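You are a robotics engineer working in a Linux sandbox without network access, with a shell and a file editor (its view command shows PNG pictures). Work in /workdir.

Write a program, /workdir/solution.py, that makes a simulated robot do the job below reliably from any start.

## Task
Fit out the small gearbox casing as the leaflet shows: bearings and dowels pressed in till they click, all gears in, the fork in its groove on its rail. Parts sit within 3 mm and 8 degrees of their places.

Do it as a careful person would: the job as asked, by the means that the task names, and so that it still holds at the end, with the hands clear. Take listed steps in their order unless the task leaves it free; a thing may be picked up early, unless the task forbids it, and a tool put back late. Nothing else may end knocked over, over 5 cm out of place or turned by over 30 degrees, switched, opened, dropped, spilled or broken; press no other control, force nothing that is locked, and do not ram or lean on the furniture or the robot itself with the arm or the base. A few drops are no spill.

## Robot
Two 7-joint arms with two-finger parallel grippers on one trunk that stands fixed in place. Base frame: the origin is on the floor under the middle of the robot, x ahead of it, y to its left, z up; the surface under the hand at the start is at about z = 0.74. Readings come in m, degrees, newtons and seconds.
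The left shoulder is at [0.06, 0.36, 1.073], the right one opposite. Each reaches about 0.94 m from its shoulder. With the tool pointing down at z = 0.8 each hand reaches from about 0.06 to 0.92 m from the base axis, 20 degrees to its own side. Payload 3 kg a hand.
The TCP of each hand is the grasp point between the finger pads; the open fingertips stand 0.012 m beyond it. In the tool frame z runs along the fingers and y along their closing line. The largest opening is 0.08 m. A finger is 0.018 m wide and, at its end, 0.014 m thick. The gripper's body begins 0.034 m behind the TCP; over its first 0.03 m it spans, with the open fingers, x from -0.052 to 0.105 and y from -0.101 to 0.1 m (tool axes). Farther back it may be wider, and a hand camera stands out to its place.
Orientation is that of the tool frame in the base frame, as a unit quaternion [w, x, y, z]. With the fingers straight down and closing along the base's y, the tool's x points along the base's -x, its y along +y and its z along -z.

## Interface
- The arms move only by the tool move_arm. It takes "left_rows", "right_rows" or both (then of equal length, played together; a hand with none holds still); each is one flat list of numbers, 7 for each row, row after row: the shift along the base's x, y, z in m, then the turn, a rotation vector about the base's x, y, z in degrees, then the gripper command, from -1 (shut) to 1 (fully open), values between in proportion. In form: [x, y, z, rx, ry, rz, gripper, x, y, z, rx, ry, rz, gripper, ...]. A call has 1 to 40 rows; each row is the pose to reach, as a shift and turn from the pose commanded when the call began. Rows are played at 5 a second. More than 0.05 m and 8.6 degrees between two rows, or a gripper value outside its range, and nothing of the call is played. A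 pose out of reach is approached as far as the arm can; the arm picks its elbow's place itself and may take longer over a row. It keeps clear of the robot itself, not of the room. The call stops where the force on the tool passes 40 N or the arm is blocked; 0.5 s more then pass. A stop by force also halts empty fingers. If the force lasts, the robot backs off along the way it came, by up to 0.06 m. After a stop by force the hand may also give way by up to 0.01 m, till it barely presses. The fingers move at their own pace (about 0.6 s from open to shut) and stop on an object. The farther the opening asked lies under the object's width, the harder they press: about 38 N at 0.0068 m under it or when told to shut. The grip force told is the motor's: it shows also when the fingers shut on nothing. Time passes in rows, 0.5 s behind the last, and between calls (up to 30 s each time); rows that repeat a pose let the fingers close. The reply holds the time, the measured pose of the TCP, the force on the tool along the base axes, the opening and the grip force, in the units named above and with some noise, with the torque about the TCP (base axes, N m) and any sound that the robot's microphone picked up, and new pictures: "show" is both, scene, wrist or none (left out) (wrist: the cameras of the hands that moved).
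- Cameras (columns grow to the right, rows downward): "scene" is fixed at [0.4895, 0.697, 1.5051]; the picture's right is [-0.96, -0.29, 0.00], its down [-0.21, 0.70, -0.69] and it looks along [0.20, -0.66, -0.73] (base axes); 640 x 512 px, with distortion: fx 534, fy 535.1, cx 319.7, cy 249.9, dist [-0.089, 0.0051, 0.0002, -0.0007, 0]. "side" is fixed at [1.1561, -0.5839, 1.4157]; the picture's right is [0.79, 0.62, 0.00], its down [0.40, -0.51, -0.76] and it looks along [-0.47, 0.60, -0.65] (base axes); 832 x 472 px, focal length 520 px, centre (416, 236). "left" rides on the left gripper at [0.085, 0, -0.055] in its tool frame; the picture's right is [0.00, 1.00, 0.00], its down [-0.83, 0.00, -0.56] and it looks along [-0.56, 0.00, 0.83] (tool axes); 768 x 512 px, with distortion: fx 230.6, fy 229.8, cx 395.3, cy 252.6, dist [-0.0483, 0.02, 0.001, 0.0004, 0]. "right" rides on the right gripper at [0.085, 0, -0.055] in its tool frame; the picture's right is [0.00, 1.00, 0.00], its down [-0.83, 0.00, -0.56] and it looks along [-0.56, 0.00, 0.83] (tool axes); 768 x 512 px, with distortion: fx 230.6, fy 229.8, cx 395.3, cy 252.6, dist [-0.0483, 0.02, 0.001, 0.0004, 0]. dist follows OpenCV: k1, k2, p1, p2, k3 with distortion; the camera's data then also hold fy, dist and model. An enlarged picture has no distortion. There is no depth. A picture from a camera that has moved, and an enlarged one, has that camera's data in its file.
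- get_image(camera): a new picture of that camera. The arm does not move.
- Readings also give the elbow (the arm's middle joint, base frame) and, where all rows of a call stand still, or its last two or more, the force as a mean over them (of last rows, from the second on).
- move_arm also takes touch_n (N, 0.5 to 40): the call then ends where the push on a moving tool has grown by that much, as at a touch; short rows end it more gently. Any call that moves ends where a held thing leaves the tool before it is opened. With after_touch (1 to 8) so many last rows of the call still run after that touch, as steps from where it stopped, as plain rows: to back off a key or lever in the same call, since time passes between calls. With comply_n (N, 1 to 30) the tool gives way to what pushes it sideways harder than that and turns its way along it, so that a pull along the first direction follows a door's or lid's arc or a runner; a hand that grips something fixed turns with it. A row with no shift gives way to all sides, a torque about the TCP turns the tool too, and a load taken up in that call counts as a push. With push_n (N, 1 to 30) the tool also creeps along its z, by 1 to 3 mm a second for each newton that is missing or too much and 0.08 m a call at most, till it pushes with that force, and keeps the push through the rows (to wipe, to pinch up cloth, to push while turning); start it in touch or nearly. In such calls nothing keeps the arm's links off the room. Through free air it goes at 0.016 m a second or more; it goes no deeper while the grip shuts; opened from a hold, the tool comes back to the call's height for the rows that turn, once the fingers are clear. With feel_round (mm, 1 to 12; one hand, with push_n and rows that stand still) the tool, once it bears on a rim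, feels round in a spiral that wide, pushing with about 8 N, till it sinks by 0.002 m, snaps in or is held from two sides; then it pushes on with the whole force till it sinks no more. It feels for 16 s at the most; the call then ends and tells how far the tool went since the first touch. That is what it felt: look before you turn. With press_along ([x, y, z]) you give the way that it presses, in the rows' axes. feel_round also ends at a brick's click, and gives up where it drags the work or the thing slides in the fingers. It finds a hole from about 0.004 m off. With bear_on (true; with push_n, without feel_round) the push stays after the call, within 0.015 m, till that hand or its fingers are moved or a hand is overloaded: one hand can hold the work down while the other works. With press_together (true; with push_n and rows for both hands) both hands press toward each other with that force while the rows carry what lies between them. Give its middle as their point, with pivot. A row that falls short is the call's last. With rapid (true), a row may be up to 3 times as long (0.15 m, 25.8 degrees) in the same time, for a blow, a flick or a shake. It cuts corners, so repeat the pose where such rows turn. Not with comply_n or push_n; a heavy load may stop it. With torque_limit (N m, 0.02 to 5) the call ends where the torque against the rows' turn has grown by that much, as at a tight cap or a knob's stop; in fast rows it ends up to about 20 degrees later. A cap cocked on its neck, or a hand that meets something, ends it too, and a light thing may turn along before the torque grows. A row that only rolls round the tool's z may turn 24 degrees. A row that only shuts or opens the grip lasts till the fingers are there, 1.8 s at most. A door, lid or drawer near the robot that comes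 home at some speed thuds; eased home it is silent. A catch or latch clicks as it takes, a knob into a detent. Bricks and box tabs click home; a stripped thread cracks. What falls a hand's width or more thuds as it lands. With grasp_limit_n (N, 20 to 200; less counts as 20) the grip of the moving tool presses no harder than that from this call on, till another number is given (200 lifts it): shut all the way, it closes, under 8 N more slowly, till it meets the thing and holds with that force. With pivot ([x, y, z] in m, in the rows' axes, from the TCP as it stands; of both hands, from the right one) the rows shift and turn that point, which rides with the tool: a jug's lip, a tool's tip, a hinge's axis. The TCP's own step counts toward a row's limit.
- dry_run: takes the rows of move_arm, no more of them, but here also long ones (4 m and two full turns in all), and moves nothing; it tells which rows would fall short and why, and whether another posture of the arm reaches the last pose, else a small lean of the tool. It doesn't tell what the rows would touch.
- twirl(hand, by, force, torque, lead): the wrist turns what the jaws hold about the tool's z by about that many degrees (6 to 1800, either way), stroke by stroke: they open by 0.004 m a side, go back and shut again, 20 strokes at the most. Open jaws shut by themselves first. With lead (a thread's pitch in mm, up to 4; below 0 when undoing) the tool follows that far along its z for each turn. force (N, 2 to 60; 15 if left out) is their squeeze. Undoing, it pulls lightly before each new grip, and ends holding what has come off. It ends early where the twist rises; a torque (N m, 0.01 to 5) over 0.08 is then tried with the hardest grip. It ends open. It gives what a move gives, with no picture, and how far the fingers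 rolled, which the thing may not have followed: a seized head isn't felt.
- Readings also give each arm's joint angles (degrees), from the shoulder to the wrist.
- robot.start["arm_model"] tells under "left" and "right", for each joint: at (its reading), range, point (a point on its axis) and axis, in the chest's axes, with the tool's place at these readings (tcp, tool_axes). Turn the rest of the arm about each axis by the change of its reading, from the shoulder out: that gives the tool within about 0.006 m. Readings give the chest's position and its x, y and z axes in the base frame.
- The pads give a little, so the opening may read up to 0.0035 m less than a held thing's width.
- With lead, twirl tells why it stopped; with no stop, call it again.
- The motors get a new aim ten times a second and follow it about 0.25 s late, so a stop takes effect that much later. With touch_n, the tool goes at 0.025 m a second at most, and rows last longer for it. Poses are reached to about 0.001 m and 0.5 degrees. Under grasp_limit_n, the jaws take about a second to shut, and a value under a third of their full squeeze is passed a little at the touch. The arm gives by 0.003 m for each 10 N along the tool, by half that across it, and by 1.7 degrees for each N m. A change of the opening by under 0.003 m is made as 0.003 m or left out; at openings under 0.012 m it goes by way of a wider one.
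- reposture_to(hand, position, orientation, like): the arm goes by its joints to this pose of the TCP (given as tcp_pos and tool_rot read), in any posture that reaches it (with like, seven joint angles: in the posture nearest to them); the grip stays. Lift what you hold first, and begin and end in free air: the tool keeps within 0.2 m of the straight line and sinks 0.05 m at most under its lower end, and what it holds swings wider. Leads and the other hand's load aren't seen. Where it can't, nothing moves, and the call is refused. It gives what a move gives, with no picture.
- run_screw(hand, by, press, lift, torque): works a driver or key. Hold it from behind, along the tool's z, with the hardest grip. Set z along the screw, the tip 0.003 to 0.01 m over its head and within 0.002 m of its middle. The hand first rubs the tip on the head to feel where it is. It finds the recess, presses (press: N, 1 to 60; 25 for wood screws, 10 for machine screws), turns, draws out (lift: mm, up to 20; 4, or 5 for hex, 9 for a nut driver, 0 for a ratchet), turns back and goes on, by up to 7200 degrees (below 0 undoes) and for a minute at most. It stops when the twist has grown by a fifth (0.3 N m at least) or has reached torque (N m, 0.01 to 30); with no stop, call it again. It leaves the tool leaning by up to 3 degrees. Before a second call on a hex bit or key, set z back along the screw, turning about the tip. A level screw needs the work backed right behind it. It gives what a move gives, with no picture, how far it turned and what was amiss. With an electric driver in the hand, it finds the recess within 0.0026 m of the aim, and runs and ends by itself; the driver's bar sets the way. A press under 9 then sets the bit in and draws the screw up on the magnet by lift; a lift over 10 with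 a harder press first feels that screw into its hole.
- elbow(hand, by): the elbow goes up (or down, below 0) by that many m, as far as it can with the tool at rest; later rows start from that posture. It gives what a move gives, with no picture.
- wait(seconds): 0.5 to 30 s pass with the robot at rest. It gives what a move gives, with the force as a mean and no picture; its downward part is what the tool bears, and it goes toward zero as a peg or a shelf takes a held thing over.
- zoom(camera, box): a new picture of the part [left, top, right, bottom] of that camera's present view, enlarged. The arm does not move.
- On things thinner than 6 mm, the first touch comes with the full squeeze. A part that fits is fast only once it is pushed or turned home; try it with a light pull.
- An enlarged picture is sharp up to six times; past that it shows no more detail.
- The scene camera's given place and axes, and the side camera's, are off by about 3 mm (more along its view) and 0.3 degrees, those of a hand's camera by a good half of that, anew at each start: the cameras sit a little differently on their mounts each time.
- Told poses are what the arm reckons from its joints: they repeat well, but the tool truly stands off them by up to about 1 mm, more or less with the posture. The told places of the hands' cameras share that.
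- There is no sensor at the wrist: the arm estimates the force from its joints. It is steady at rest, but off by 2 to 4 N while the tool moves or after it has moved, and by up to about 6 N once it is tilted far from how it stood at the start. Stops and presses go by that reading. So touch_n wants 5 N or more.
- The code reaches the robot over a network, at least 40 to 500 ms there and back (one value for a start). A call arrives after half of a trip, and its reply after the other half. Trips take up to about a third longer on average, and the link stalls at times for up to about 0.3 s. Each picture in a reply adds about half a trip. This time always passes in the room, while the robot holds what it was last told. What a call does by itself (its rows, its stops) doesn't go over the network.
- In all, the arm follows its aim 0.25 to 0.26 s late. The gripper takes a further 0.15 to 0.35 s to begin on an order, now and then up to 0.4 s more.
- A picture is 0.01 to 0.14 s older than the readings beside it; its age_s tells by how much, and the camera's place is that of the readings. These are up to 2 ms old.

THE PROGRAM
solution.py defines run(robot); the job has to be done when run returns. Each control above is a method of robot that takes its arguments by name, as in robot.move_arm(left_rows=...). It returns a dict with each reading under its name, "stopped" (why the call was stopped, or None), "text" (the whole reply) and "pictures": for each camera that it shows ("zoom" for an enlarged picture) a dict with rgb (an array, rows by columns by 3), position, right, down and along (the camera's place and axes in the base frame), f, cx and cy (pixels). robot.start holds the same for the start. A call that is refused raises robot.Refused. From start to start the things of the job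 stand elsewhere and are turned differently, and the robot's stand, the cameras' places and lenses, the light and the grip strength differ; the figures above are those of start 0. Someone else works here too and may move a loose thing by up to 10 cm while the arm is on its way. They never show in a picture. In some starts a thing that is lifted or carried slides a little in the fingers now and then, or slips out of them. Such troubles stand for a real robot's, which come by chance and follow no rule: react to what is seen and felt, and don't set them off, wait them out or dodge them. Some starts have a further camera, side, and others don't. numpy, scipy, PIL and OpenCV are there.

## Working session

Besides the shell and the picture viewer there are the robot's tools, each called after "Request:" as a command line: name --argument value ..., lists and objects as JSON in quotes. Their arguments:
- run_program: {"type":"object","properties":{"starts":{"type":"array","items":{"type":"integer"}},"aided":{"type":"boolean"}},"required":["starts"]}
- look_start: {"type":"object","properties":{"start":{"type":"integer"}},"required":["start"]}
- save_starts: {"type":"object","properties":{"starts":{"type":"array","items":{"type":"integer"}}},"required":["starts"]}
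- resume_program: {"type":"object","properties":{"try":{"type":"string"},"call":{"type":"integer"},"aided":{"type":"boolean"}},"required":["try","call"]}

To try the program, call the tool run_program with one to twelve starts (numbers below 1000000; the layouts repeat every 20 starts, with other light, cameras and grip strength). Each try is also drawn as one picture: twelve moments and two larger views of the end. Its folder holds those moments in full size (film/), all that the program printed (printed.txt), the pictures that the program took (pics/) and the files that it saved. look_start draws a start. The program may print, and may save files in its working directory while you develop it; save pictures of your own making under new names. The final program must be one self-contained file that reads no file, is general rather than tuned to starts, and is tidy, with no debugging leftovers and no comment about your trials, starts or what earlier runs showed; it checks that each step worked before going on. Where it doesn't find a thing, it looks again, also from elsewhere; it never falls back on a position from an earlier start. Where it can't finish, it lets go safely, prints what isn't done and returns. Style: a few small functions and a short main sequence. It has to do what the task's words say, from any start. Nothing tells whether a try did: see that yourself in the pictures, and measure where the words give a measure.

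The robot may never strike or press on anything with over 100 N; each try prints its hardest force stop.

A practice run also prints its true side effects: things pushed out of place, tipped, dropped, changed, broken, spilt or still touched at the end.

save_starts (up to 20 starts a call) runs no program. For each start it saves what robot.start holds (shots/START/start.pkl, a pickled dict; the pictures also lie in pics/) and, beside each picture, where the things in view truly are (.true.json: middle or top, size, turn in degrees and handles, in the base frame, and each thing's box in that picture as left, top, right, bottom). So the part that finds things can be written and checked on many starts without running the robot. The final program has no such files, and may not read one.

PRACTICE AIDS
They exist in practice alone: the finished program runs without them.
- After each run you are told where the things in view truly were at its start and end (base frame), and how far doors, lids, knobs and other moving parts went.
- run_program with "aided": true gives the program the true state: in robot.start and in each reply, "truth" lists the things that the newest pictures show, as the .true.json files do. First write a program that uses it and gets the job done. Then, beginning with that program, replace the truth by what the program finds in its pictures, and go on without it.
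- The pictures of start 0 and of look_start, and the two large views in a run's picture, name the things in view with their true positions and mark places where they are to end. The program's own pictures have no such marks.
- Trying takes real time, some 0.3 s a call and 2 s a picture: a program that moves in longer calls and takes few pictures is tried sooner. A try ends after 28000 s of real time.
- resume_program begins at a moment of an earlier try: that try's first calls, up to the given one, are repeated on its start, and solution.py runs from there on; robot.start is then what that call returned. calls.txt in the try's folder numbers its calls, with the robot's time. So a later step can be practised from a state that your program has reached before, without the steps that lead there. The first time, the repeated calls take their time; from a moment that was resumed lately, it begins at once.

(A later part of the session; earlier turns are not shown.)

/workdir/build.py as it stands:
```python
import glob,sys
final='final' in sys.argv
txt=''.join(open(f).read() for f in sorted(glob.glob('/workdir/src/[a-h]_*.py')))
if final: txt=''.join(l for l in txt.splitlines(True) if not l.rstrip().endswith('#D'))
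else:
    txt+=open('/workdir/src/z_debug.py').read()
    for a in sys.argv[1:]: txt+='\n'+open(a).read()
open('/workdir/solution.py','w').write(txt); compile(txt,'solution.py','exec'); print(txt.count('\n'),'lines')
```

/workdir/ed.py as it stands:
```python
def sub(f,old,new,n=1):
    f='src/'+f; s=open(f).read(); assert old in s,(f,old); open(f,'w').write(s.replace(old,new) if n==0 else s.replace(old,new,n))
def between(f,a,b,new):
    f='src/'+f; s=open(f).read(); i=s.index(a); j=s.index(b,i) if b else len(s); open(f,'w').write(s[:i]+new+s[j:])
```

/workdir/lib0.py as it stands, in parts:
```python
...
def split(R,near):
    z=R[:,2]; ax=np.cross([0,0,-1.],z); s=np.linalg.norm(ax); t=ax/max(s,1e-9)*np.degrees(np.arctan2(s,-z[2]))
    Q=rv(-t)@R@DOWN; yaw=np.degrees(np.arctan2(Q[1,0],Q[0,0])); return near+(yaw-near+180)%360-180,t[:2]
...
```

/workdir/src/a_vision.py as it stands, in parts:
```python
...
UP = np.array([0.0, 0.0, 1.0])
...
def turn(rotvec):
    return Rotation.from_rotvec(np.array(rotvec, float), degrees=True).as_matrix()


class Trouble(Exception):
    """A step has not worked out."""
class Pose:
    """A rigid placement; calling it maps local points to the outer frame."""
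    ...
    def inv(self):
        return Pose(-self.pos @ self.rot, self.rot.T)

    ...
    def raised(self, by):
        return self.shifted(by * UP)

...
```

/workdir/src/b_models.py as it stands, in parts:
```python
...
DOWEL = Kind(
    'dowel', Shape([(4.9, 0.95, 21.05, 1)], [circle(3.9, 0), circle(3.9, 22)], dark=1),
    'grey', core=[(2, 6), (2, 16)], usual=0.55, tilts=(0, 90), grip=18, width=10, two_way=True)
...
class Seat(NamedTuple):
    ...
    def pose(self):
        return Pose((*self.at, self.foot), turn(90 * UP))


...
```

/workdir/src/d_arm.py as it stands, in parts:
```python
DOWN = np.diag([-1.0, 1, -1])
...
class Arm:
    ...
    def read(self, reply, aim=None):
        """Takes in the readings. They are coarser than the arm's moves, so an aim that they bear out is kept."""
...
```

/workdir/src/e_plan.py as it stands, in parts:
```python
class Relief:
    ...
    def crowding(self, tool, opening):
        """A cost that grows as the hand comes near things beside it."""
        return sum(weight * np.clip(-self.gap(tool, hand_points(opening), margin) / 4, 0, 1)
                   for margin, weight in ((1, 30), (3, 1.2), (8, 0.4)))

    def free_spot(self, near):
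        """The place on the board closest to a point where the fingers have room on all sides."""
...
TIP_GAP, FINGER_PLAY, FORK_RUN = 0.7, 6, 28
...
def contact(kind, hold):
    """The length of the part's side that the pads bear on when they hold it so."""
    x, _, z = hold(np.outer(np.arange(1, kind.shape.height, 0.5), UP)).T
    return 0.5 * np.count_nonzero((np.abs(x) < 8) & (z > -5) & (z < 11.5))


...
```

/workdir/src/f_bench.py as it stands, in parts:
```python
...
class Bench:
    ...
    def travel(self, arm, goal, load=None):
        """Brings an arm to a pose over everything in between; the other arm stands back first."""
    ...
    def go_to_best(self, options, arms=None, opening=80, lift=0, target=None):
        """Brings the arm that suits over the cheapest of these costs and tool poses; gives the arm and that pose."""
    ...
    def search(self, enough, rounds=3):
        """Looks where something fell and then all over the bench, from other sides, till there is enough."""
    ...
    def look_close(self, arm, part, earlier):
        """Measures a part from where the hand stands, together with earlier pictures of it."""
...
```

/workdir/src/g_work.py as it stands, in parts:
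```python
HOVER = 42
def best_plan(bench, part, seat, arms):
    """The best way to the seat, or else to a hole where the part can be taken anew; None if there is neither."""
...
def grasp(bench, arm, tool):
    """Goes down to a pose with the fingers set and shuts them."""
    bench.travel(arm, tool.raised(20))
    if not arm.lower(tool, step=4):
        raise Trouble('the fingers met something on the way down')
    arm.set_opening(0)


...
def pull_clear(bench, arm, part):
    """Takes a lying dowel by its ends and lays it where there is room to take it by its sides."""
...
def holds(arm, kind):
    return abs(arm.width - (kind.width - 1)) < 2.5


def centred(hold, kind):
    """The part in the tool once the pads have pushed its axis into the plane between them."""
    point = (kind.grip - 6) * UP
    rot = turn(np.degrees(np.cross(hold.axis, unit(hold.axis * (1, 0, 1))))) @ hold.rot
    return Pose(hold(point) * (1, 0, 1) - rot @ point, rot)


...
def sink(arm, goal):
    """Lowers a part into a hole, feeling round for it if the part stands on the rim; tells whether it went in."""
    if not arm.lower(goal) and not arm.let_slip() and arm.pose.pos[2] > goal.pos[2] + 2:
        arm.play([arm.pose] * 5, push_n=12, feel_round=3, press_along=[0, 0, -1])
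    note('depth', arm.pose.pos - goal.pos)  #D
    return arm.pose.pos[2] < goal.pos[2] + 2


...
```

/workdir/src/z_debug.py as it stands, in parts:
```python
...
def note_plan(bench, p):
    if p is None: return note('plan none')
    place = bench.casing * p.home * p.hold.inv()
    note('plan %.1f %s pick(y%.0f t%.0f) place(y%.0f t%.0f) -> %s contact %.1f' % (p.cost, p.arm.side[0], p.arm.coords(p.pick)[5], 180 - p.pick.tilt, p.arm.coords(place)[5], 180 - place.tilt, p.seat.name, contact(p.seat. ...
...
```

```bash
cd /workdir && python - <<'E'
from ed import *
f='g_work.py'
between(f,"def pick(bench","def holds(",'''def cramped(bench, part, plan):
    """Whether it is a lying dowel that the fingers cannot take well where it lies."""
    if part.kind is not DOWEL or part.pose.tilt < 60:
        return False
    relief = bench.relief(part)
    poor = plan is None or contact(DOWEL, plan.hold) < 7 or relief.crowding(plan.pick, DOWEL.width + FINGER_PLAY) > 1
    return poor and np.linalg.norm(relief.free_spot(part.middle) - part.middle) > 12


def pick(bench, seat, looker, view, part):
    """Grips a part for the seat; gives the arm that holds it, or None if the part had to be moved first."""
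    kind, plan = part.kind, best_plan(bench, part, seat, bench.arms)
    if cramped(bench, part, plan):
        tools = [(0, Pose(part.middle + 50 * UP, turn(yaw * UP) @ DOWN)) for yaw in range(0, 360, 30)]
        arm, _ = bench.go_to_best(tools, [looker], opening=30)
        bench.look_close(arm, part, [view] if arm is looker else [])
        return pull_clear(bench, arm, part)
    if plan:
        arm, plan.arm.opening = plan.arm, kind.width + FINGER_PLAY
        bench.travel(arm, plan.pick.raised(HOVER))
        bench.look_close(arm, part, [view] if arm is looker else [])
        plan = best_plan(bench, part, seat, [arm])
    if not plan:
        raise Trouble(f'there is no room to take the {kind.name}')
    grasp(bench, arm, plan.pick)
    if not holds(arm, kind):
        raise Trouble(f'the fingers missed the {kind.name}')
    bench.loose.remove(part)
    arm.plan = plan._replace(hold=centred(arm.pose.inv() * plan.pick * plan.hold, kind))
    return arm


''')
E
python build.py; cat > lg.py <<'E'
"""summary of runs: python lg.py 014 [-v]"""
import sys,glob,re
for d in sorted(glob.glob('runs/%s_*'%sys.argv[1]),key=lambda d:int(d.split('start')[1])):
    try: L=open(d+'/log.txt').read().split('\n')
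    except: print(d,'no log'); continue
    P=open(d+'/printed.txt').read().strip().split('\n')
    print('##',d[5:],'|',' | '.join(p[:110] for p in P[-2:]))
    seat=''
    for l in L:
        if '=====' in l: seat=l.split('=====')[1].strip()
        bad='!!' in l or 'feel_round' in l or 'comply' in l or 'passed its limit' in l or 'thud' in l or 'plan none' in l or 'blocked' in l or 'left the' in l
        m=re.search(r'hand est.*est-true \((\S+) (\S+) (\S+)\)',l)
        if m and max(abs(float(x)) for x in m.groups())>3: bad=True
        m=re.search(r'^ *\d+ (hold|check) (\S+)',l)
        if m and float(m.group(2))<.45: bad=True
        if bad: print('   ',seat[:12].ljust(12),re.sub(' +',' ',l)[:int(sys.argv[2]) if len(sys.argv)>2 else 150])
E
```

```text
1449 lines
```

Request:
run_program --starts '[20,21,23,24,26,29,37,39]' --aided true

```text
start 20: the program ran to its end; ended at 654 s after 360 calls; force stops 1, the hardest at 40 N; side effects: none; picture: runs/014_start20/film.png
truly, at the start (base frame, m): ring magnet middle [0.613, -0.002, 0.757], turned -132.0 degrees; final drive wheel middle [0.685, 0.373, 0.772], turned 78.0 degrees; two-gear layshaft middle [0.74, 0.175, 0.791], turned -90.0 degrees; reverse gear middle [0.775, -0.17, 0.758], turned -90.0 degrees; grooved drive shaft middle [0.75, 0.265, 0.804], turned -90.0 degrees; bronze selector fork middle [0.717, -0.356, 0.751], turned 147.0 degrees; selector rail middle [0.63, 0.165, 0.797], turned -90.0 degrees; red-sealed bearing middle [0.599, -0.138, 0.758], turned -170.0 degrees; small sealed bearing middle [0.597, -0.081, 0.757], turned 162.0 degrees; small sealed bearing middle [0.655, -0.19, 0.757], turned -90.0 degrees; locating dowel middle [0.777, -0.376, 0.745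], turned -57.0 degrees; locating dowel middle [0.63, -0.348, 0.745], turned -17.0 degrees; casing parts board middle [0.69, 0.0, 0.756], turned -90.0 degrees; small gearbox casing middle [0.723, 0.001, 0.785], turned -90.0 degrees
truly, at the end (base frame, m): ring magnet middle [0.682, -0.015, 0.773], turned -117.0 degrees; final drive wheel middle [0.725, 0.057, 0.797], turned 63.0 degrees; two-gear layshaft middle [0.725, 0.006, 0.799], turned -90.0 degrees; reverse gear middle [0.758, -0.041, 0.807], turned 15.0 degrees; grooved drive shaft middle [0.724, -0.04, 0.812], turned -90.0 degrees; bronze selector fork middle [0.724, -0.063, 0.826], turned -89.0 degrees; selector rail middle [0.724, -0.082, 0.817], turned -90.0 degrees; red-sealed bearing middle [0.725, 0.058, 0.774], turned 129.0 degrees; small sealed bearing middle [0.725, 0.006, 0.775], turned 101.0 degrees; small sealed bearing middle [0.724, -0.04, 0.775], turned -45.0 degrees; locating dowel middle [0.787, 0.091, 0.797], turned -175.0 degrees; locating dowel middle [0.668, -0.097, 0.798], turned -168.0 degrees
All parts are fitted.
fitted 12 clock 653.6 cpu 112 calls 358

start 21: the program ran to its end; ended at 826 s after 450 calls; force stops 0; side effects: none; picture: runs/014_start21/film.png
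truly, at the start (base frame, m): ring magnet middle [0.442, -0.107, 0.757], turned 155.0 degrees; final drive wheel middle [0.518, 0.425, 0.772], turned 104.0 degrees; two-gear layshaft middle [0.433, 0.143, 0.789], turned -58.0 degrees; reverse gear middle [0.645, -0.129, 0.758], turned 72.0 degrees; grooved drive shaft middle [0.613, 0.389, 0.79], turned -135.0 degrees; bronze selector fork middle [0.576, -0.193, 0.763], turned -115.0 degrees; selector rail middle [0.48, 0.215, 0.797], turned -90.0 degrees; red-sealed bearing middle [0.56, -0.12, 0.758], turned -90.0 degrees; small sealed bearing middle [0.457, 0.053, 0.757], turned 140.0 degrees; small sealed bearing middle [0.455, -0.156, 0.757], turned 75.0 degrees; locating dowel middle [0.524, -0.188, 0.757], turned 60.0 degrees; locating dowel middle [0.601, -0.29, 0.745], turned 61.0 degrees; casing parts board middle [0.54, 0.05, 0.756], turned -90.0 degrees; small gearbox casing middle [0.573, 0.051, 0.785], turned -90.0 degrees; gearbox leaflet middle [0.877, -0.015, 0.873], turned -84.0 degrees
truly, at the end (base frame, m): ring magnet middle [0.531, 0.034, 0.773], turned 156.0 degrees; final drive wheel middle [0.574, 0.108, 0.797], turned 102.0 degrees; two-gear layshaft middle [0.574, 0.056, 0.799], turned -58.0 degrees; reverse gear middle [0.608, 0.01, 0.807], turned 178.0 degrees; grooved drive shaft middle [0.574, 0.01, 0.812], turned -135.0 degrees; bronze selector fork middle [0.574, -0.012, 0.826], turned -90.0 degrees; selector rail middle [0.574, -0.032, 0.817], turned -90.0 degrees; red-sealed bearing middle [0.574, 0.108, 0.774], turned -76.0 degrees; small sealed bearing middle [0.574, 0.01, 0.775], turned 124.0 degrees; small sealed bearing middle [0.574, 0.056, 0.775], turned 44.0 degrees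; locating dowel middle [0.629, 0.144, 0.801], turned -104.0 degrees; locating dowel middle [0.518, -0.048, 0.797], turned -76.0 degrees
far dowel: the dowel did not go in
All parts are fitted.
fitted 12 clock 826.0 cpu 88 calls 448

start 23: the program ran to its end; ended at 1352 s after 524 calls; force stops 0; side effects: none; picture: runs/014_start23/film.png
truly, at the start (base frame, m): ring magnet middle [0.566, 0.124, 0.757], turned -66.0 degrees; final drive wheel middle [0.585, 0.305, 0.789], turned -90.0 degrees; two-gear layshaft middle [0.69, 0.225, 0.791], turned -90.0 degrees; reverse gear middle [0.722, -0.138, 0.758], turned 2.0 degrees; grooved drive shaft middle [0.645, 0.404, 0.79], turned 117.0 degrees; bronze selector fork middle [0.741, -0.243, 0.762], turned 170.0 degrees; selector rail middle [0.58, 0.215, 0.797], turned -90.0 degrees; red-sealed bearing middle [0.552, 0.023, 0.758], turned 176.0 degrees; small sealed bearing middle [0.549, -0.08, 0.757], turned -138.0 degrees; small sealed bearing middle [0.657, -0.119, 0.757], turned -52.0 degrees; locating dowel middle [0.627, -0.354, 0.745], turned 128.0 degrees; locating dowel middle [0.568, -0.298, 0.745], turned -69.0 degrees; small gearbox casing middle [0.673, 0.051, 0.785], turned -90.0 degrees; gearbox leaflet middle [0.9, -0.02, 0.873], turned -90.0 degrees; casing parts board middle [0.64, 0.05, 0.756], turned -90.0 degrees
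truly, at the end (base frame, m): ring magnet middle [0.631, 0.033, 0.773], turned -80.0 degrees; final drive wheel middle [0.673, 0.108, 0.797], turned -89.0 degrees; two-gear layshaft middle [0.674, 0.056, 0.799], turned -151.0 degrees; reverse gear middle [0.708, 0.01, 0.807], turned 32.0 degrees; grooved drive shaft middle [0.674, 0.01, 0.812], turned 118.0 degrees; bronze selector fork middle [0.675, -0.011, 0.826], turned -89.0 degrees; selector rail middle [0.675, -0.032, 0.817], turned -90.0 degrees; red-sealed bearing middle [0.673, 0.108, 0.774], turned 71.0 degrees; small sealed bearing middle [0.674, 0.056, 0.775], turned 164.0 degrees; small sealed bearing middle [0.674, 0.01, 0.775], turned -37.0 degrees; locating dowel middle [0.627, -0.354, 0.745], turned 128.0 degrees; locating dowel middle [0.734, 0.142, 0.797], turned 105.0 degrees
layshaft: the hand was stopped on its way
layshaft: the fingers missed the layshaft
layshaft: the layshaft is no longer where it was seen
layshaft: the fingers missed the layshaft
layshaft: the fingers missed the layshaft
layshaft: the fingers missed the layshaft
layshaft: no layshaft was found
selector fork: the fingers met something on the way down
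selector fork: the fingers met something on the way down
selector fork: the fingers met something on the way down
near dowel: the place is out of reach
near dowel: the place is out of reach
near dowel: the place is out of reach
near dowel: the place is out of reach
near dowel: the place is out of reach
near dowel: the place is out of reach
near dowel: the place is out of reach
near dowel: the place is out of reach
near dowel: the place is out of reach
near dowel: the place is out of reach
Not done: near dowel
fitted 11 clock 1351.7 cpu 577 calls 522

start 24: the program ran to its end; ended at 843 s after 453 calls; force stops 0; side effects: none; picture: runs/014_start24/film.png
truly, at the start (base frame, m): ring magnet middle [0.46, 0.073, 0.757], turned -150.0 degrees; final drive wheel middle [0.486, 0.339, 0.789], turned -133.0 degrees; two-gear layshaft middle [0.59, 0.195, 0.791], turned -90.0 degrees; reverse gear middle [0.625, -0.15, 0.758], turned -90.0 degrees; grooved drive shaft middle [0.585, 0.537, 0.757], turned 5.0 degrees; bronze selector fork middle [0.56, -0.353, 0.751], turned 16.0 degrees; selector rail middle [0.48, 0.185, 0.797], turned -90.0 degrees; red-sealed bearing middle [0.445, -0.005, 0.758], turned -101.0 degrees; small sealed bearing middle [0.441, -0.117, 0.757], turned 107.0 degrees; small sealed bearing middle [0.496, -0.134, 0.757], turned 14.0 degrees; locating dowel middle [0.498, -0.402, 0.745], turned -72.0 degrees; locating dowel middle [0.582, -0.271, 0.757], turned 12.0 degrees; casing parts board middle [0.54, 0.02, 0.756], turned -90.0 degrees; small gearbox casing middle [0.573, 0.021, 0.785], turned -90.0 degrees; gearbox leaflet middle [0.832, -0.094, 0.873], turned -96.0 degrees
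truly, at the end (base frame, m): ring magnet middle [0.533, 0.004, 0.773], turned -135.0 degrees; final drive wheel middle [0.575, 0.078, 0.797], turned -126.0 degrees; two-gear layshaft middle [0.575, 0.026, 0.799], turned -90.0 degrees; reverse gear middle [0.61, -0.021, 0.807], turned 15.0 degrees; grooved drive shaft middle [0.576, -0.02, 0.812], turned 169.0 degrees; bronze selector fork middle [0.576, -0.042, 0.826], turned -90.0 degrees; selector rail middle [0.576, -0.062, 0.817], turned -82.0 degrees; red-sealed bearing middle [0.575, 0.078, 0.774], turned 151.0 degrees; small sealed bearing middle [0.575, 0.026, 0.775], turned 46.0 degrees; small sealed bearing middle [0.575, -0.02, 0.775], turned 44.0 degrees; locating dowel middle [0.52, -0.079, 0.797], turned -141.0 degrees; locating dowel middle [0.637, 0.112, 0.798], turned 57.0 degrees
layshaft: the fingers met something on the way down
drive shaft: the hand was stopped on its way
selector fork: the selector fork is no longer where it was seen
far dowel: the far dowel did not click
far dowel: the far dowel did not click
far dowel: the far dowel did not click
far dowel: the far dowel did not click
far dowel: the far dowel did not click
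far dowel: the far dowel did not click
far dowel: the far dowel did not click
far dowel: the far dowel did not click
far dowel: the far dowel did not click
All parts are fitted.
fitted 12 clock 842.7 cpu 153 calls 451

start 26: the program ran to its end; ended at 665 s after 388 calls; force stops 0; side effects: none; picture: runs/014_start26/film.png
truly, at the start (base frame, m): ring magnet middle [0.495, -0.071, 0.757], turned -115.0 degrees; final drive wheel middle [0.502, 0.414, 0.772], turned 34.0 degrees; two-gear layshaft middle [0.481, 0.042, 0.789], turned -170.0 degrees; reverse gear middle [0.668, -0.107, 0.758], turned -147.0 degrees; grooved drive shaft middle [0.628, 0.404, 0.79], turned 91.0 degrees; bronze selector fork middle [0.582, -0.287, 0.751], turned 11.0 degrees; selector rail middle [0.53, 0.215, 0.797], turned -90.0 degrees; red-sealed bearing middle [0.61, -0.12, 0.758], turned -90.0 degrees; small sealed bearing middle [0.5, -0.14, 0.757], turned -90.0 degrees; small sealed bearing middle [0.555, -0.14, 0.757], turned -90.0 degrees; locating dowel middle [0.697, -0.337, 0.745], turned -13.0 degrees; locating dowel middle [0.649, -0.219, 0.757], turned -68.0 degrees; casing parts board middle [0.59, 0.05, 0.756], turned -90.0 degrees; small gearbox casing middle [0.623, 0.051, 0.785], turned -90.0 degrees
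truly, at the end (base frame, m): ring magnet middle [0.583, 0.034, 0.773], turned -85.0 degrees; final drive wheel middle [0.625, 0.107, 0.797], turned 36.0 degrees; two-gear layshaft middle [0.626, 0.055, 0.799], turned -171.0 degrees; reverse gear middle [0.66, 0.009, 0.807], turned -43.0 degrees; grooved drive shaft middle [0.626, 0.009, 0.812], turned 90.0 degrees; bronze selector fork middle [0.625, -0.013, 0.826], turned -91.0 degrees; selector rail middle [0.625, -0.033, 0.817], turned -89.0 degrees; red-sealed bearing middle [0.625, 0.107, 0.774], turned 135.0 degrees; small sealed bearing middle [0.625, 0.055, 0.775], turned -149.0 degrees; small sealed bearing middle [0.625, 0.009, 0.775], turned -134.0 degrees; locating dowel middle [0.57, -0.049, 0.797], turned 84.0 degrees; locating dowel middle [0.687, 0.141, 0.797], turned -145.0 degrees
far dowel: the far dowel did not click
far dowel: the far dowel did not click
far dowel: the far dowel did not click
All parts are fitted.
fitted 12 clock 665.1 cpu 127 calls 386

start 29: the program ran to its end; ended at 374 s after 190 calls; force stops 0; side effects: none; picture: runs/014_start29/film.png
truly, at the start (base frame, m): ring magnet middle [0.415, 0.006, 0.757], turned 88.0 degrees; final drive wheel middle [0.377, 0.405, 0.788], turned -30.0 degrees; two-gear layshaft middle [0.385, 0.145, 0.789], turned 103.0 degrees; reverse gear middle [0.593, -0.108, 0.758], turned -96.0 degrees; grooved drive shaft middle [0.519, 0.448, 0.79], turned -155.0 degrees; bronze selector fork middle [0.548, -0.236, 0.754], turned -103.0 degrees; selector rail middle [0.43, 0.265, 0.797], turned -90.0 degrees; red-sealed bearing middle [0.51, -0.07, 0.758], turned -90.0 degrees; small sealed bearing middle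 [0.408, -0.098, 0.757], turned 77.0 degrees; small sealed bearing middle [0.455, -0.09, 0.757], turned -90.0 degrees; locating dowel middle [0.599, -0.17, 0.757], turned 162.0 degrees; locating dowel middle [0.456, -0.199, 0.757], turned 73.0 degrees; casing parts board middle [0.49, 0.1, 0.756], turned -90.0 degrees; small gearbox casing middle [0.523, 0.101, 0.785], turned -90.0 degrees; gearbox leaflet middle [0.804, 0.03, 0.873], turned -89.0 degrees; blue work shorts middle [0.91, 0.475, 0.773], its own corners (two of the hem, then the upper outer ends) [[0.858, 0.483, 0.741], [0.863, 0.366, 0.741], [0.972, 0.352, 0.743], [0.999, 0.502, 0.743]], the middle of its top edge [0.927, 0.397, 0.741], 18% lying open
truly, at the end (base frame, m): ring magnet middle [0.482, 0.083, 0.773], turned 88.0 degrees; final drive wheel middle [0.377, 0.405, 0.788], turned -28.0 degrees; two-gear layshaft middle [0.385, 0.145, 0.789], turned 103.0 degrees; reverse gear middle [0.593, -0.108, 0.758], turned -96.0 degrees; grooved drive shaft middle [0.519, 0.448, 0.79], turned -155.0 degrees; bronze selector fork middle [0.548, -0.236, 0.754], turned -103.0 degrees; selector rail middle [0.43, 0.265, 0.797], turned -90.0 degrees; red-sealed bearing middle [0.525, 0.157, 0.774], turned 135.0 degrees; small sealed bearing middle [0.525, 0.105, 0.775], turned 17.0 degrees; small sealed bearing middle [0.525, 0.059, 0.775], turned -135.0 degrees; locating dowel middle [0.599, -0.17, 0.757], turned 162.0 degrees; locating dowel middle [0.456, -0.199, 0.757], turned 73.0 degrees; casing parts board middle [0.49, 0.1, 0.756], turned -90.0 degrees; small gearbox casing middle [0.523, 0.101, 0.785], turned -90.0 degrees
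final drive wheel: the hand did not get where it was to go
final drive wheel: the hand did not get where it was to go
final drive wheel: the hand did not get where it was to go
final drive wheel: the hand did not get where it was to go
final drive wheel: the hand did not get where it was to go
final drive wheel: the hand did not get where it was to go
final drive wheel: the hand did not get where it was to go
final drive wheel: the hand did not get where it was to go
final drive wheel: the hand did not get where it was to go
final drive wheel: the hand did not get where it was to go
Not done: final drive wheel, layshaft, reverse gear, drive shaft, selector fork, selector rail, far dowel, near dowel
fitted 4 clock 373.8 cpu 87 calls 188

start 37: the program ran to its end; ended at 707 s after 350 calls; force stops 0; side effects: none; picture: runs/014_start37/film.png
truly, at the start (base frame, m): ring magnet middle [0.6, -0.075, 0.757], turned -90.0 degrees; final drive wheel middle [0.706, 0.361, 0.775], turned 121.0 degrees; two-gear layshaft middle [0.74, 0.175, 0.791], turned -90.0 degrees; reverse gear middle [0.779, -0.191, 0.758], turned -54.0 degrees; grooved drive shaft middle [0.75, 0.265, 0.804], turned -90.0 degrees; bronze selector fork middle [0.727, -0.334, 0.754], turned 176.0 degrees; selector rail middle [0.63, 0.165, 0.797], turned -90.0 degrees; red-sealed bearing middle [0.71, -0.17, 0.758], turned -90.0 degrees; small sealed bearing middle [0.602, -0.155, 0.757], turned 124.0 degrees; small sealed bearing middle [0.588, -0.004, 0.757], turned 105.0 degrees; locating dowel middle [0.8, -0.236, 0.757], turned -80.0 degrees; locating dowel middle [0.655, -0.27, 0.763], turned -90.0 degrees; small gearbox casing middle [0.723, 0.001, 0.785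], turned -90.0 degrees; casing parts board middle [0.69, 0.0, 0.756], turned -90.0 degrees
truly, at the end (base frame, m): ring magnet middle [0.682, -0.016, 0.773], turned -91.0 degrees; final drive wheel middle [0.725, 0.058, 0.797], turned 121.0 degrees; two-gear layshaft middle [0.725, 0.006, 0.799], turned -90.0 degrees; reverse gear middle [0.758, -0.04, 0.807], turned 65.0 degrees; grooved drive shaft middle [0.724, -0.04, 0.812], turned -91.0 degrees; bronze selector fork middle [0.724, -0.062, 0.826], turned -91.0 degrees; selector rail middle [0.724, -0.082, 0.817], turned -91.0 degrees; red-sealed bearing middle [0.725, 0.058, 0.774], turned -61.0 degrees; small sealed bearing middle [0.725, 0.006, 0.775], turned 63.0 degrees; small sealed bearing middle [0.724, -0.04, 0.775], turned 119.0 degrees; locating dowel middle [0.668, -0.098, 0.797], turned -155.0 degrees; locating dowel middle [0.788, 0.091, 0.797], turned -86.0 degrees
All parts are fitted.
fitted 12 clock 706.6 cpu 60 calls 348

start 39: the program ran to its end; ended at 430 s after 270 calls; force stops 1, the hardest at 40 N; side effects: none; picture: runs/014_start39/film.png
truly, at the start (base frame, m): ring magnet middle [0.412, -0.097, 0.757], turned 46.0 degrees; final drive wheel middle [0.379, 0.263, 0.787], turned 59.0 degrees; two-gear layshaft middle [0.54, 0.125, 0.791], turned -90.0 degrees; reverse gear middle [0.575, -0.22, 0.758], turned -90.0 degrees; grooved drive shaft middle [0.496, 0.285, 0.79], turned -58.0 degrees; bronze selector fork middle [0.456, -0.403, 0.751], turned 35.0 degrees; selector rail middle [0.43, 0.115, 0.797], turned -90.0 degrees; red-sealed bearing middle [0.507, -0.235, 0.758], turned -19.0 degrees; small sealed bearing middle [0.393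, -0.192, 0.757], turned -17.0 degrees; small sealed bearing middle [0.443, -0.248, 0.757], turned 52.0 degrees; locating dowel middle [0.602, -0.309, 0.757], turned 63.0 degrees; locating dowel middle [0.51, -0.33, 0.757], turned -111.0 degrees; casing parts board middle [0.49, -0.05, 0.756], turned -90.0 degrees; small gearbox casing middle [0.523, -0.049, 0.785], turned -90.0 degrees; gearbox leaflet middle [0.828, -0.108, 0.873], turned -100.0 degrees
truly, at the end (base frame, m): ring magnet middle [0.482, -0.066, 0.773], turned 46.0 degrees; final drive wheel middle [0.525, 0.007, 0.797], turned 59.0 degrees; two-gear layshaft middle [0.525, -0.045, 0.799], turned -89.0 degrees; reverse gear middle [0.559, -0.091, 0.807], turned 15.0 degrees; grooved drive shaft middle [0.525, -0.09, 0.812], turned -58.0 degrees; bronze selector fork middle [0.525, -0.112, 0.826], turned -90.0 degrees; selector rail middle [0.43, 0.115, 0.797], turned -90.0 degrees; red-sealed bearing middle [0.525, 0.007, 0.774], turned 40.0 degrees; small sealed bearing middle [0.525, -0.091, 0.775], turned -61.0 degrees; small sealed bearing middle [0.525, -0.045, 0.775], turned 113.0 degrees; locating dowel middle [0.602, -0.309, 0.757], turned 63.0 degrees; locating dowel middle [0.51, -0.33, 0.757], turned -111.0 degrees
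selector rail: the hand did not get where it was to go
selector rail: the hand did not get where it was to go
selector rail: the hand did not get where it was to go
selector rail: the hand did not get where it was to go
selector rail: the hand did not get where it was to go
selector rail: the hand did not get where it was to go
selector rail: the hand did not get where it was to go
selector rail: the hand did not get where it was to go
selector rail: the hand did not get where it was to go
selector rail: the hand did not get where it was to go
Not done: selector rail, far dowel, near dowel
fitted 9 clock 430.2 cpu 98 calls 268
```

```bash
cd /workdir; python lg.py 014 140 | awk '{k=$0; sub(/ [0-9]+ /," ",k); if(k!=p)print; p=k}'
```

```text
## 014_start20 | All parts are fitted. | fitted 12 clock 653.6 cpu 112 calls 358
    far dowel     542 mv r 5 push_n,feel_round,press_along at (670.4 -107.4 807.5) err (-1.10 -0.10 -3.00) 1.76 F (1.00 -2.30 4.40) w 8.60 the right tool wen
    far dowel     586 mv l 5 push_n,feel_round,press_along at (785.0 91.0 810.5) err (-1.80 -0.30 -4.90) 1.67 F (1.00 -3.00 2.50) w 9.00 the left tool went s
    near dowel    636 mv r 5 push_n,feel_round,press_along at (670.5 -107.0 808.6) err (0.90 0.10 -1.30) 0.00 F (-2.40 -4.30 4.30) w 8.30 the right tool went
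    near dowel    648 mv r 12 push_n at (668.2 -97.1 821.0) err (0.90 1.00 -2.50) 0.00 F (-0.60 -1.30 1.20) w 8.60 heard: snap | stopped in row 3 (right hand
## 014_start21 | All parts are fitted. | fitted 12 clock 826.0 cpu 88 calls 448
    far dowel     462 plan none
    far dowel     551 mv l 5 push_n,feel_round,press_along at (513.6 -56.4 806.9) err (-1.10 0.50 -2.30) 0.00 F (0.80 -0.40 0.90) w 8.50 the left tool went s
    far dowel     596 mv l 5 push_n,feel_round,press_along at (635.3 140.6 813.1) err (-2.00 -0.10 -3.50) 0.00 F (-1.70 -0.10 2.90) w 8.80 the left tool went
    far dowel     634 mv l 5 push_n,feel_round,press_along at (633.9 141.5 811.5) err (-2.20 -0.50 -1.40) 0.00 F (1.10 0.10 2.80) w 8.90 the left tool went s
    far dowel     634 !! again: the dowel did not go in
    far dowel     657 mv l 5 push_n,feel_round,press_along at (634.0 141.5 811.2) err (-1.40 0.00 -5.1) 0.00 F (-0.60 -1.10 3.70) w 8.90 the left tool went s
    far dowel     657 !! again: the dowel did not go in
    far dowel     680 mv l 5 push_n,feel_round,press_along at (633.4 141.3 811.7) err (-1.50 0.20 -4.20) 0.00 F (-0.70 -1.40 2.80) w 8.90 the left tool went 
    far dowel     680 !! again: the dowel did not go in
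    far dowel     680 !! the dowel did not go in
    far dowel     712 hold 0.33 shift (-0.29 -0.35 1.41) rot (-0.07 -0.06 0.01) w 8.80
    far dowel     733 hand est (635.8 142.7 850.7) tilt 0.50 low 88.48 est-true (5.8 -1.33 -5.3) true tilt 90.00
    far dowel     738 hand est (636.3 141.7 815.9) tilt 0.00 low 54.00 est-true (6.3 -1.30 -6.1) true tilt 91.00
    near dowel    800 mv r 5 push_n,feel_round,press_along at (509.6 -48.2 808.2) err (0.10 -0.40 -2.20) 0.00 F (-0.20 2.40 4.30) w 8.60 the right tool went 
## 014_start23 | Not done: near dowel | fitted 11 clock 1351.7 cpu 577 calls 522
    middle beari  136 mv l 5 push_n,feel_round,press_along at (674.8 56.3 789.3) err (-0.50 0.40 -2.60) 0.00 F (-0.20 2.20 2.80) w 30.10 the left tool went s
    layshaft      265 mv l 14 at (689.5 225.5 919.6) err (14.2 169.7 24.7) 0.00 F (-1.40 0.90 0.70) w 0.00 stopped in row 5 (left hand): the held thing left 
    layshaft      265 !! again: the hand was stopped on its way
    layshaft      265 !! the hand was stopped on its way
    layshaft      339 !! the fingers missed the layshaft
    layshaft      423 !! the layshaft is no longer where it was seen
    layshaft      495 !! the fingers missed the layshaft
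    layshaft      811 !! no layshaft was found
    reverse gear  1006 !! again: the reverse gear met something over its seat
    selector for  1066 !! the fingers met something on the way down
    far dowel     1193 mv r 5 push_n,feel_round,press_along at (608.6 -48.2 807.1) err (-0.70 -0.60 -2.90) 1.95 F (-2.40 1.00 2.30) w 8.40 the right tool wen
    far dowel     1246 mv l 5 push_n,feel_round,press_along at (737.2 141.6 813.0) err (-0.70 0.20 -3.60) 0.00 F (-2.20 0.90 1.30) w 8.80 the left tool went 
    far dowel     1246 !! again: the dowel did not go in
    far dowel     1272 mv l 5 push_n,feel_round,press_along at (735.5 142.3 811.3) err (-2.80 0.30 -4.70) 0.00 F (0.20 -0.30 1.90) w 8.80 the left tool went 
    far dowel     1274 check 0.38 (0.27 0.09 -1.05) 0.33
    far dowel     1311 mv l 5 push_n,feel_round,press_along at (737.1 144.9 811.3) err (0.80 1.20 -2.00) 0.00 F (0.60 -1.00 1.10) w 8.80 the left tool went s
    far dowel     1311 !! again: the dowel did not go in
    far dowel     1329 mv l 5 push_n,feel_round,press_along at (734.1 143.4 809.4) err (-2.20 -0.10 -3.50) 0.00 F (-0.40 -0.10 0.90) w 8.80 the left tool wen
    near dowel    1341 !! the place is out of reach
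## 014_start24 | All parts are fitted. | fitted 12 clock 842.7 cpu 153 calls 451
    layshaft      340 !! the fingers met something on the way down
    drive shaft   422 mv l 18 at (586.1 496.2 860.5) err (5.8 287.5 -87.3) 57.62 F (0.50 -0.10 -0.70) w 0.00 stopped in row 4 (left hand): the held thing lef
    drive shaft   422 !! again: the hand was stopped on its way
    drive shaft   422 !! the hand was stopped on its way
    selector for  515 !! the selector fork is no longer where it was seen
    far dowel     681 !! the far dowel did not click
    near dowel    820 mv r 5 push_n,feel_round,press_along at (525.8 -89.8 809.1) err (1.00 -2.50 -2.60) 0.00 F (0.80 4.10 1.20) w 8.60 the right tool went s
## 014_start26 | All parts are fitted. | fitted 12 clock 665.1 cpu 127 calls 386
    far dowel     551 hold 0.28 shift (-0.08 -0.00 0.01) rot (0.00 0.04 0.00) w 9.00
    far dowel     551 hand est (686.4 140.6 850.7) tilt 0.00 low 89.10 est-true (0.44 1.59 -6.3) true tilt 3.00
    far dowel     555 hold 0.44 shift (0.07 -0.00 0.34) rot (0.00 -0.08 0.00) w 9.00
    far dowel     555 hand est (687.0 142.5 816.8) tilt 0.00 low 54.62 est-true (1.01 1.53 -6.2) true tilt 3.00
    far dowel     570 !! the far dowel did not click
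    near dowel    641 mv r 5 push_n,feel_round,press_along at (559.5 -46.0 808.5) err (0.10 0.90 -2.50) 0.00 F (-0.40 0.30 0.80) w 8.60 the right tool went s
## 014_start29 | Not done: final drive wheel, layshaft, reverse gear, drive shaft, selector fork, selector rail, far dowel, nea | fitted 4 clock 373.8 cpu 87 calls 188
    final drive   315 !! again: the hand did not get where it was to go
    final drive   322 !! the hand did not get where it was to go
## 014_start37 | All parts are fitted. | fitted 12 clock 706.6 cpu 60 calls 348
    selector for  439 !! again: the selector fork met something over its seat
    far dowel     541 mv r 5 push_n,feel_round,press_along at (669.4 -99.1 810.2) err (-1.00 -0.40 -3.50) 0.00 F (-0.70 0.80 2.10) w 8.80 the right tool went
    far dowel     588 mv l 5 push_n,feel_round,press_along at (787.1 91.6 812.1) err (0.80 0.10 -1.60) 0.00 F (-1.60 -1.40 1.20) w 8.80 the left tool went si
    far dowel     588 !! again: the dowel did not go in
    far dowel     616 mv l 5 push_n,feel_round,press_along at (786.0 91.1 810.5) err (-0.60 -0.30 -3.30) 2.65 F (1.60 1.50 0.50) w 8.60 the left tool went si
    near dowel    675 mv r 5 push_n,feel_round,press_along at (670.7 -106.9 807.0) err (0.40 0.20 -3.90) 1.72 F (-2.50 -0.90 3.70) w 8.40 the right tool went
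## 014_start39 | Not done: selector rail, far dowel, near dowel | fitted 9 clock 430.2 cpu 98 calls 268
    red bearing   137 mv r 4 at (524.9 7.2 809.6) err (0.21 -0.49 -21.0) 0.00 F (1.40 1.70 0.70) w 43.50 stopped in row 2 (right hand): the held thing left t
    middle beari  176 mv r 12 push_n at (525.3 -45.0 792.6) err (0.83 -0.87 -0.95) 0.00 F (0.40 -0.60 -0.10) w 4.10 heard: snap | stopped in row 4 (right han
    final drive   266 !! again: the final drive wheel met something over its seat
    selector rai  410 !! the hand did not get where it was to go
```

```bash
cd /workdir && show(){ grep -v " pic " runs/$1/log.txt | awk -v a=$2 -v b=$3 '$1>=a && $1<=b' | sed 's/  */ /g' | cut -c1-${4:-260}; }; show 014_start20 500 660 330; echo; show 014_start24 610 700
```

```text
 500 mv r 18 touch_n at (725.4 -82.7 897.2) err (0.32 -0.15 -0.53) 0.00 F (-2.00 -0.30 0.00) w 9.00 
 505 mv r 18 touch_n at (725.4 -82.7 862.0) err (0.52 -0.25 0.22) 0.00 F (-2.50 0.20 2.90) w 9.00 
 506 mv r 1 touch_n at (725.4 -82.7 862.0) err (0.32 -0.25 0.32) 0.00 F (-1.30 -0.70 1.40) w 9.00 
 506 depth (0.00 0.00 0.00)
 508 check 1.31 (0.39 -0.39 0.72) 0.44
 508 check est (724.9 -83.2 816.6) tilt 0.44 low 13.68 est-true (-1.05 -0.17 -0.40) true tilt 0.00
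 508 ===== far dowel
 512 seen dowel 1.01 (52.7 -381.7 4.39) t98
 512 plan 2.8 r pick(y32 t12) place(y-60 t70) -> near boss contact 12.5
 515 close dowel 0.94 (-0.29 -0.33 0.86) 90.56
 515 part est (777.1 -376.7 744.3) tilt 90.00 low 0.51 est-true (0.09 -0.69 -0.71) true tilt 90.00
 515 plan 3.0 r pick(y33 t15) place(y-75 t75) -> near boss contact 13.5
 519 mv r 6 touch_n at (770.4 -381.0 753.5) err (-0.89 0.68 0.20) 0.00 F (-0.60 0.40 2.00) w 15.80 
 526 hold 1.27 shift (0.76 -0.02 -0.45) rot (0.00 0.10 -0.11) w 8.30
 526 hand est (669.3 -99.4 850.0) tilt 0.19 low 89.04 est-true (0.26 -0.45 1.00) true tilt 1.00
 526 refit (0.41 0.01 0.45) -0.06 0.30 0.43
 530 mv r 8 touch_n at (671.5 -107.0 823.1) err (-0.90 0.22 -0.60) 0.00 F (0.80 -3.40 3.20) w 8.30 
 530 hold 1.30 shift (0.07 -0.02 0.10) rot (-0.01 0.02 -0.01) w 8.30
 530 hand est (668.9 -99.6 815.1) tilt 0.00 low 53.64 est-true (-0.10 -0.61 1.05) true tilt 0.00
 530 refit (0.10 -0.45 0.12) -0.08 0.26 0.44
 532 over est (669.4 -99.3 808.7) tilt 0.00 low 47.25
 534 mv r 6 touch_n at (671.2 -107.2 813.1) err (-0.39 0.20 5.4) 0.00 F (-1.50 -2.70 3.10) w 8.30 stopped in row 6 (right hand): the force on the tool changed by as much as was asked; the commanded pose now lies on the row's line, as far along as t
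 535 mv r 4 touch_n at (671.5 -107.3 810.5) err (-0.09 0.10 2.84) 0.00 F (-4.50 -3.50 11.6) w 8.30 
 542 mv r 5 push_n,feel_round,press_along at (670.4 -107.4 807.5) err (-1.10 -0.10 -3.00) 1.76 F (1.00 -2.30 4.40) w 8.60 the right tool went since the first touch: [-0.001, -0.0003, -0.0028] | stopped in row 5 (right hand): it sank and bears again, or is held from two sides; the commanded pose is now the measured one
 542 depth (-1.19 -0.00 -0.16)
 545 check 0.75 (-0.23 0.67 0.92) 2.21
 545 check est (669.2 -98.7 796.1) tilt 2.21 low 34.39 est-true (0.15 0.35 -3.93) true tilt 2.00
 545 ===== far dowel
 555 seen dowel 0.82 (-56.6 -102.0 57.5) t5
 555 plan 1.1 l pick(y28 t14) place(y30 t10) -> far dowel contact 9.5
 557 close dowel 0.97 (0.30 -0.40 2.47) 3.60
 557 part est (667.6 -98.7 800.3) tilt 0.00 low 38.82 est-true (-1.42 0.27 0.32) true tilt 2.00
 557 plan 1.0 l pick(y30 t10) place(y30 t10) -> far dowel contact 13.5
 562 mv l 6 touch_n at (667.6 -98.7 808.7) err (0.82 0.03 0.47) 0.00 F (0.00 -1.90 3.20) w 16.20 
 567 hold 0.81 shift (0.02 -0.08 -0.90) rot (-0.02 -0.52 -0.03) w 9.00
 567 hand est (787.1 91.0 850.2) tilt 0.46 low 88.63 est-true (-1.94 0.04 1.17) true tilt 2.00
 567 refit (-1.51 1.16 0.97) -0.52 0.07 0.56
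 572 mv l 8 touch_n at (786.2 91.6 826.0) err (-0.53 0.29 0.08) 0.00 F (0.60 -0.20 1.00) w 9.00 
 572 hold 0.91 shift (0.23 0.01 -0.34) rot (-0.04 -0.87 -0.11) w 9.00
 572 hand est (785.1 92.2 816.8) tilt 0.65 low 54.24 est-true (-0.86 0.20 0.78) true tilt 2.00
 572 refit (0.05 0.10 0.05) -0.51 0.02 0.50
 574 over est (786.3 91.6 809.8) tilt 0.00 low 47.25
 576 mv l 6 touch_n at (787.2 91.4 815.8) err (1.03 -0.25 6.2) 0.00 F (-0.50 -1.10 3.30) w 9.00 stopped in row 6 (left hand): the force on the tool changed by as much as was asked; the commanded pose now lies on the row's line, as far along as th
 577 mv l 5 touch_n at (786.8 91.3 815.4) err (0.63 -0.35 5.8) 0.00 F (-5.1 0.80 13.3) w 9.00 
 586 mv l 5 push_n,feel_round,press_along at (785.0 91.0 810.5) err (-1.80 -0.30 -4.90) 1.67 F (1.00 -3.00 2.50) w 9.00 the left tool went since the first touch: [-0.0017, -0.0003, -0.0048] | stopped in row 5 (left hand): it sank and bears again, or is held from two sides; the commanded pose is now the measured one
 586 depth (-1.17 -0.65 0.93)
 589 check 0.61 (-0.11 0.32 0.72) 0.33
 589 check est (786.2 92.0 796.2) tilt 0.33 low 33.64 est-true (0.18 0.95 -4.82) true tilt 5.00
 593 mv l 5 touch_n at (788.3 91.9 824.1) err (2.01 0.27 4.09) 0.00 F (1.30 -0.60 8.1) w 0.00 
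 596 mv l 12 push_n at (789.9 91.8 819.9) err (1.60 -0.10 -4.20) 0.00 F (-5.5 2.50 30.0) w 0.00 heard: snap
 596 press (3.61 0.17 1.39) True
 597 mv l 2 at (783.3 91.7 830.4) err (-2.99 0.07 -18.1) 0.00 F (-0.40 -1.00 1.60) w 0.00 
 598 ===== near dowel
 606 seen dowel 0.90 (-90.1 -355.0 2.90) t87
 606 plan 3.7 r pick(y74 t8) place(y-76 t85) -> near dowel contact 8.5
 610 close dowel 1.02 (0.25 0.23 0.90) 89.73
 610 part est (630.2 -347.8 744.8) tilt 90.00 low -0.58 est-true (0.20 0.23 -0.21) true tilt 90.00
 610 plan 3.2 r pick(y73 t10) place(y-76 t80) -> near dowel contact 13.0
 613 mv r 6 touch_n at (627.9 -355.4 754.5) err (-0.08 0.57 0.26) 0.00 F (0.90 -0.40 1.50) w 15.80 
 622 hold 1.19 shift (0.49 -0.00 -0.27) rot (0.00 0.10 -0.01) w 8.30
 622 hand est (667.2 -98.1 850.9) tilt 0.26 low 88.33 est-true (0.23 -1.10 0.87) true tilt 0.00
 622 refit (0.93 -0.68 -0.64) -0.85 0.10 0.35
 627 mv r 8 touch_n at (669.7 -106.8 823.4) err (0.30 -0.38 0.39) 0.00 F (-0.90 -1.50 2.80) w 8.30 
 627 hold 1.14 shift (0.09 -0.01 0.13) rot (-0.00 0.02 -0.00) w 8.30
 627 hand est (668.2 -98.8 816.2) tilt 0.00 low 54.32 est-true (0.20 -0.75 1.21) true tilt 0.00
 627 refit (0.37 -0.36 -0.10) -0.55 0.24 0.41
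 629 over est (667.8 -98.2 809.0) tilt 0.00 low 47.25
 630 mv r 6 touch_n at (669.6 -107.1 809.9) err (-0.50 -0.02 2.81) 0.00 F (0.70 -5.1 9.8) w 8.30 
 636 mv r 5 push_n,feel_round,press_along at (670.5 -107.0 808.6) err (0.90 0.10 -1.30) 0.00 F (-2.40 -4.30 4.30) w 8.30 the right tool went since the first touch: [0.0007, 0.0, -0.0016] | stopped in row 5 (right hand): it sank and bears again, or is held from two sides; the commanded pose is now the measured one
 636 depth (0.40 0.08 1.51)
 639 check 0.90 (0.44 1.15 2.14) 1.03
 639 check est (668.2 -97.1 796.9) tilt 1.03 low 35.01 est-true (0.24 0.95 -4.13) true tilt 1.00
 647 mv r 5 touch_n at (667.3 -98.1 823.5) err (-0.50 0.10 4.22) 0.00 F (-3.00 -2.40 9.3) w 0.00 
 648 mv r 12 push_n at (668.2 -97.1 821.0) err (0.90 1.00 -2.50) 0.00 F (-0.60 -1.30 1.20) w 8.60 heard: snap | stopped in row 3 (right hand): the force on the tool passed its limit at 40 N (the readings are from after the stop); the commanded pose is now the me
 648 press (0.40 1.10 3.22) True

 612 close selector rail 0.99 (-0.64 0.25 0.14) 0.18
 612 part est (481.2 184.8 797.2) tilt 0.00 low -19.56 est-true (1.25 -0.22 0.21) true tilt 0.00
 612 plan 0.4 r pick(y180 t0) place(y180 t0) -> selector rail contact 14.0
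 616 mv r 6 touch_n at (481.2 184.8 838.2) err (-0.85 0.82 -0.01) 0.00 F (1.00 0.80 2.00) w 16.10 
 621 hold 1.04 shift (0.14 -0.08 -0.14) rot (0.06 -0.11 -0.03) w 9.10
 621 hand est (575.1 -63.8 929.8) tilt 0.16 low 125.99 est-true (1.15 -0.79 -0.22) true tilt 0.00
 621 refit (-0.07 -0.21 -0.55) 0.09 0.04 0.49
 625 mv r 8 touch_n at (575.8 -63.7 935.3) err (-0.27 0.68 -0.45) 0.00 F (-0.50 1.50 0.30) w 9.10 
 625 hold 1.09 shift (0.17 -0.03 -0.22) rot (-0.01 0.11 0.02) w 9.10
 625 hand est (576.0 -63.0 893.4) tilt 0.00 low 90.16 est-true (0.95 -1.00 -0.60) true tilt 0.00
 625 refit (0.07 0.14 0.21) 0.26 0.11 0.54
 626 over est (575.7 -63.4 887.4) tilt 0.00 low 83.99
 631 mv r 18 touch_n at (576.0 -63.4 893.5) err (-0.92 0.28 0.67) 0.00 F (-0.20 1.90 0.50) w 9.10 
 635 mv r 18 touch_n at (576.0 -63.4 858.3) err (-0.22 0.08 1.02) 0.00 F (-0.70 2.60 0.40) w 9.10 
 636 mv r 1 touch_n at (576.0 -63.4 858.3) err (-0.22 -0.02 1.12) 0.00 F (-0.60 2.60 0.40) w 9.10 
 636 depth (0.00 0.00 0.00)
 638 check 1.29 (-0.12 0.74 0.10) 0.75
 638 check est (575.8 -63.3 816.5) tilt 0.75 low 13.05 est-true (0.76 -0.26 -0.48) true tilt 1.00
 638 ===== far dowel
 643 mv r 18 at (601.5 -207.1 895.4) err (-1.63 0.34 0.58) 0.00 F (0.10 2.60 0.90) w 79.40 
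 646 seen dowel 0.94 (5.9 -296.2 17.1) t90
 646 plan 4.2 r pick(y102 t35) place(y135 t55) -> far dowel contact 7.5
 650 close dowel 1.20 (0.31 -0.94 0.46) 90.28
 650 part est (582.5 -271.4 756.7) tilt 90.00 low 0.43 est-true (0.54 -0.43 -0.25) true tilt 90.00
 650 plan 3.9 r pick(y102 t35) place(y135 t55) -> far dowel contact 8.0
 654 mv r 6 touch_n at (584.2 -279.2 767.1) err (-0.17 0.52 0.49) 0.00 F (0.30 1.60 0.80) w 15.60 
 661 hold 1.31 shift (0.84 -0.08 0.05) rot (0.04 0.12 -0.45) w 8.40
 661 hand est (636.9 111.4 850.7) tilt 0.04 low 89.26 est-true (0.94 -0.59 0.74) true tilt 1.00
 661 refit (0.78 -0.07 0.64) 0.03 0.19 0.60
 665 mv r 8 touch_n at (631.0 117.3 823.3) err (-0.62 0.63 0.37) 0.00 F (0.50 -1.30 1.30) w 8.40 
 665 hold 1.18 shift (0.11 -0.03 0.20) rot (0.03 -0.64 0.10) w 8.40
 665 hand est (637.6 110.9 816.6) tilt 0.70 low 54.46 est-true (0.61 -0.06 1.64) true tilt 1.00
 665 refit (-0.36 -0.08 -0.08) 0.14 0.08 0.52
 666 over est (637.5 110.6 809.3) tilt 0.00 low 47.24
 668 mv r 4 touch_n at (630.1 117.8 812.1) err (-0.61 0.67 1.47) 0.00 F (0.00 -1.40 5.6) w 8.40 
 668 depth (-0.61 0.67 1.47)
 671 check 0.79 (0.46 -0.29 -0.01) 0.11
 671 check est (638.0 110.3 795.0) tilt 0.11 low 32.93 est-true (0.96 -2.71 -9.0) true tilt 12.00
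 675 mv r 5 touch_n at (638.0 112.3 826.2) err (0.49 1.72 6.7) 0.00 F (0.30 0.70 9.7) w 0.00 
 678 mv r 12 push_n at (639.8 112.7 825.9) err (1.80 0.40 -0.30) 0.00 F (-2.60 -2.80 28.9) w 0.00 
 678 press (2.29 2.12 7.9) False
 679 mv r 2 at (634.7 108.6 828.3) err (-2.81 -1.98 -19.7) 0.00 F (0.80 2.70 -1.10) w 0.00 
 681 !! the far dowel did not click
 683 ===== far dowel
 687 mv r 5 touch_n at (638.6 112.3 826.3) err (1.09 1.72 6.8) 0.00 F (0.90 0.60 10.6) w 0.00 
 690 mv r 12 push_n at (640.6 112.8 825.8) err (2.00 0.50 -0.50) 0.00 F (-0.80 -2.00 30.9) w 0.00 
 690 press (3.09 2.22 7.8) False
 691 mv r 2 at (634.7 108.8 828.5) err (-2.81 -1.78 -19.5) 0.00 F (1.00 2.60 -1.00) w 0.00 
 692 !! the far dowel did not click
 695 ===== far dowel
 698 mv r 5 touch_n at (638.4 111.7 826.6) err (0.89 1.12 7.1) 0.00 F (1.60 -0.80 11.7) w 0.00 
```

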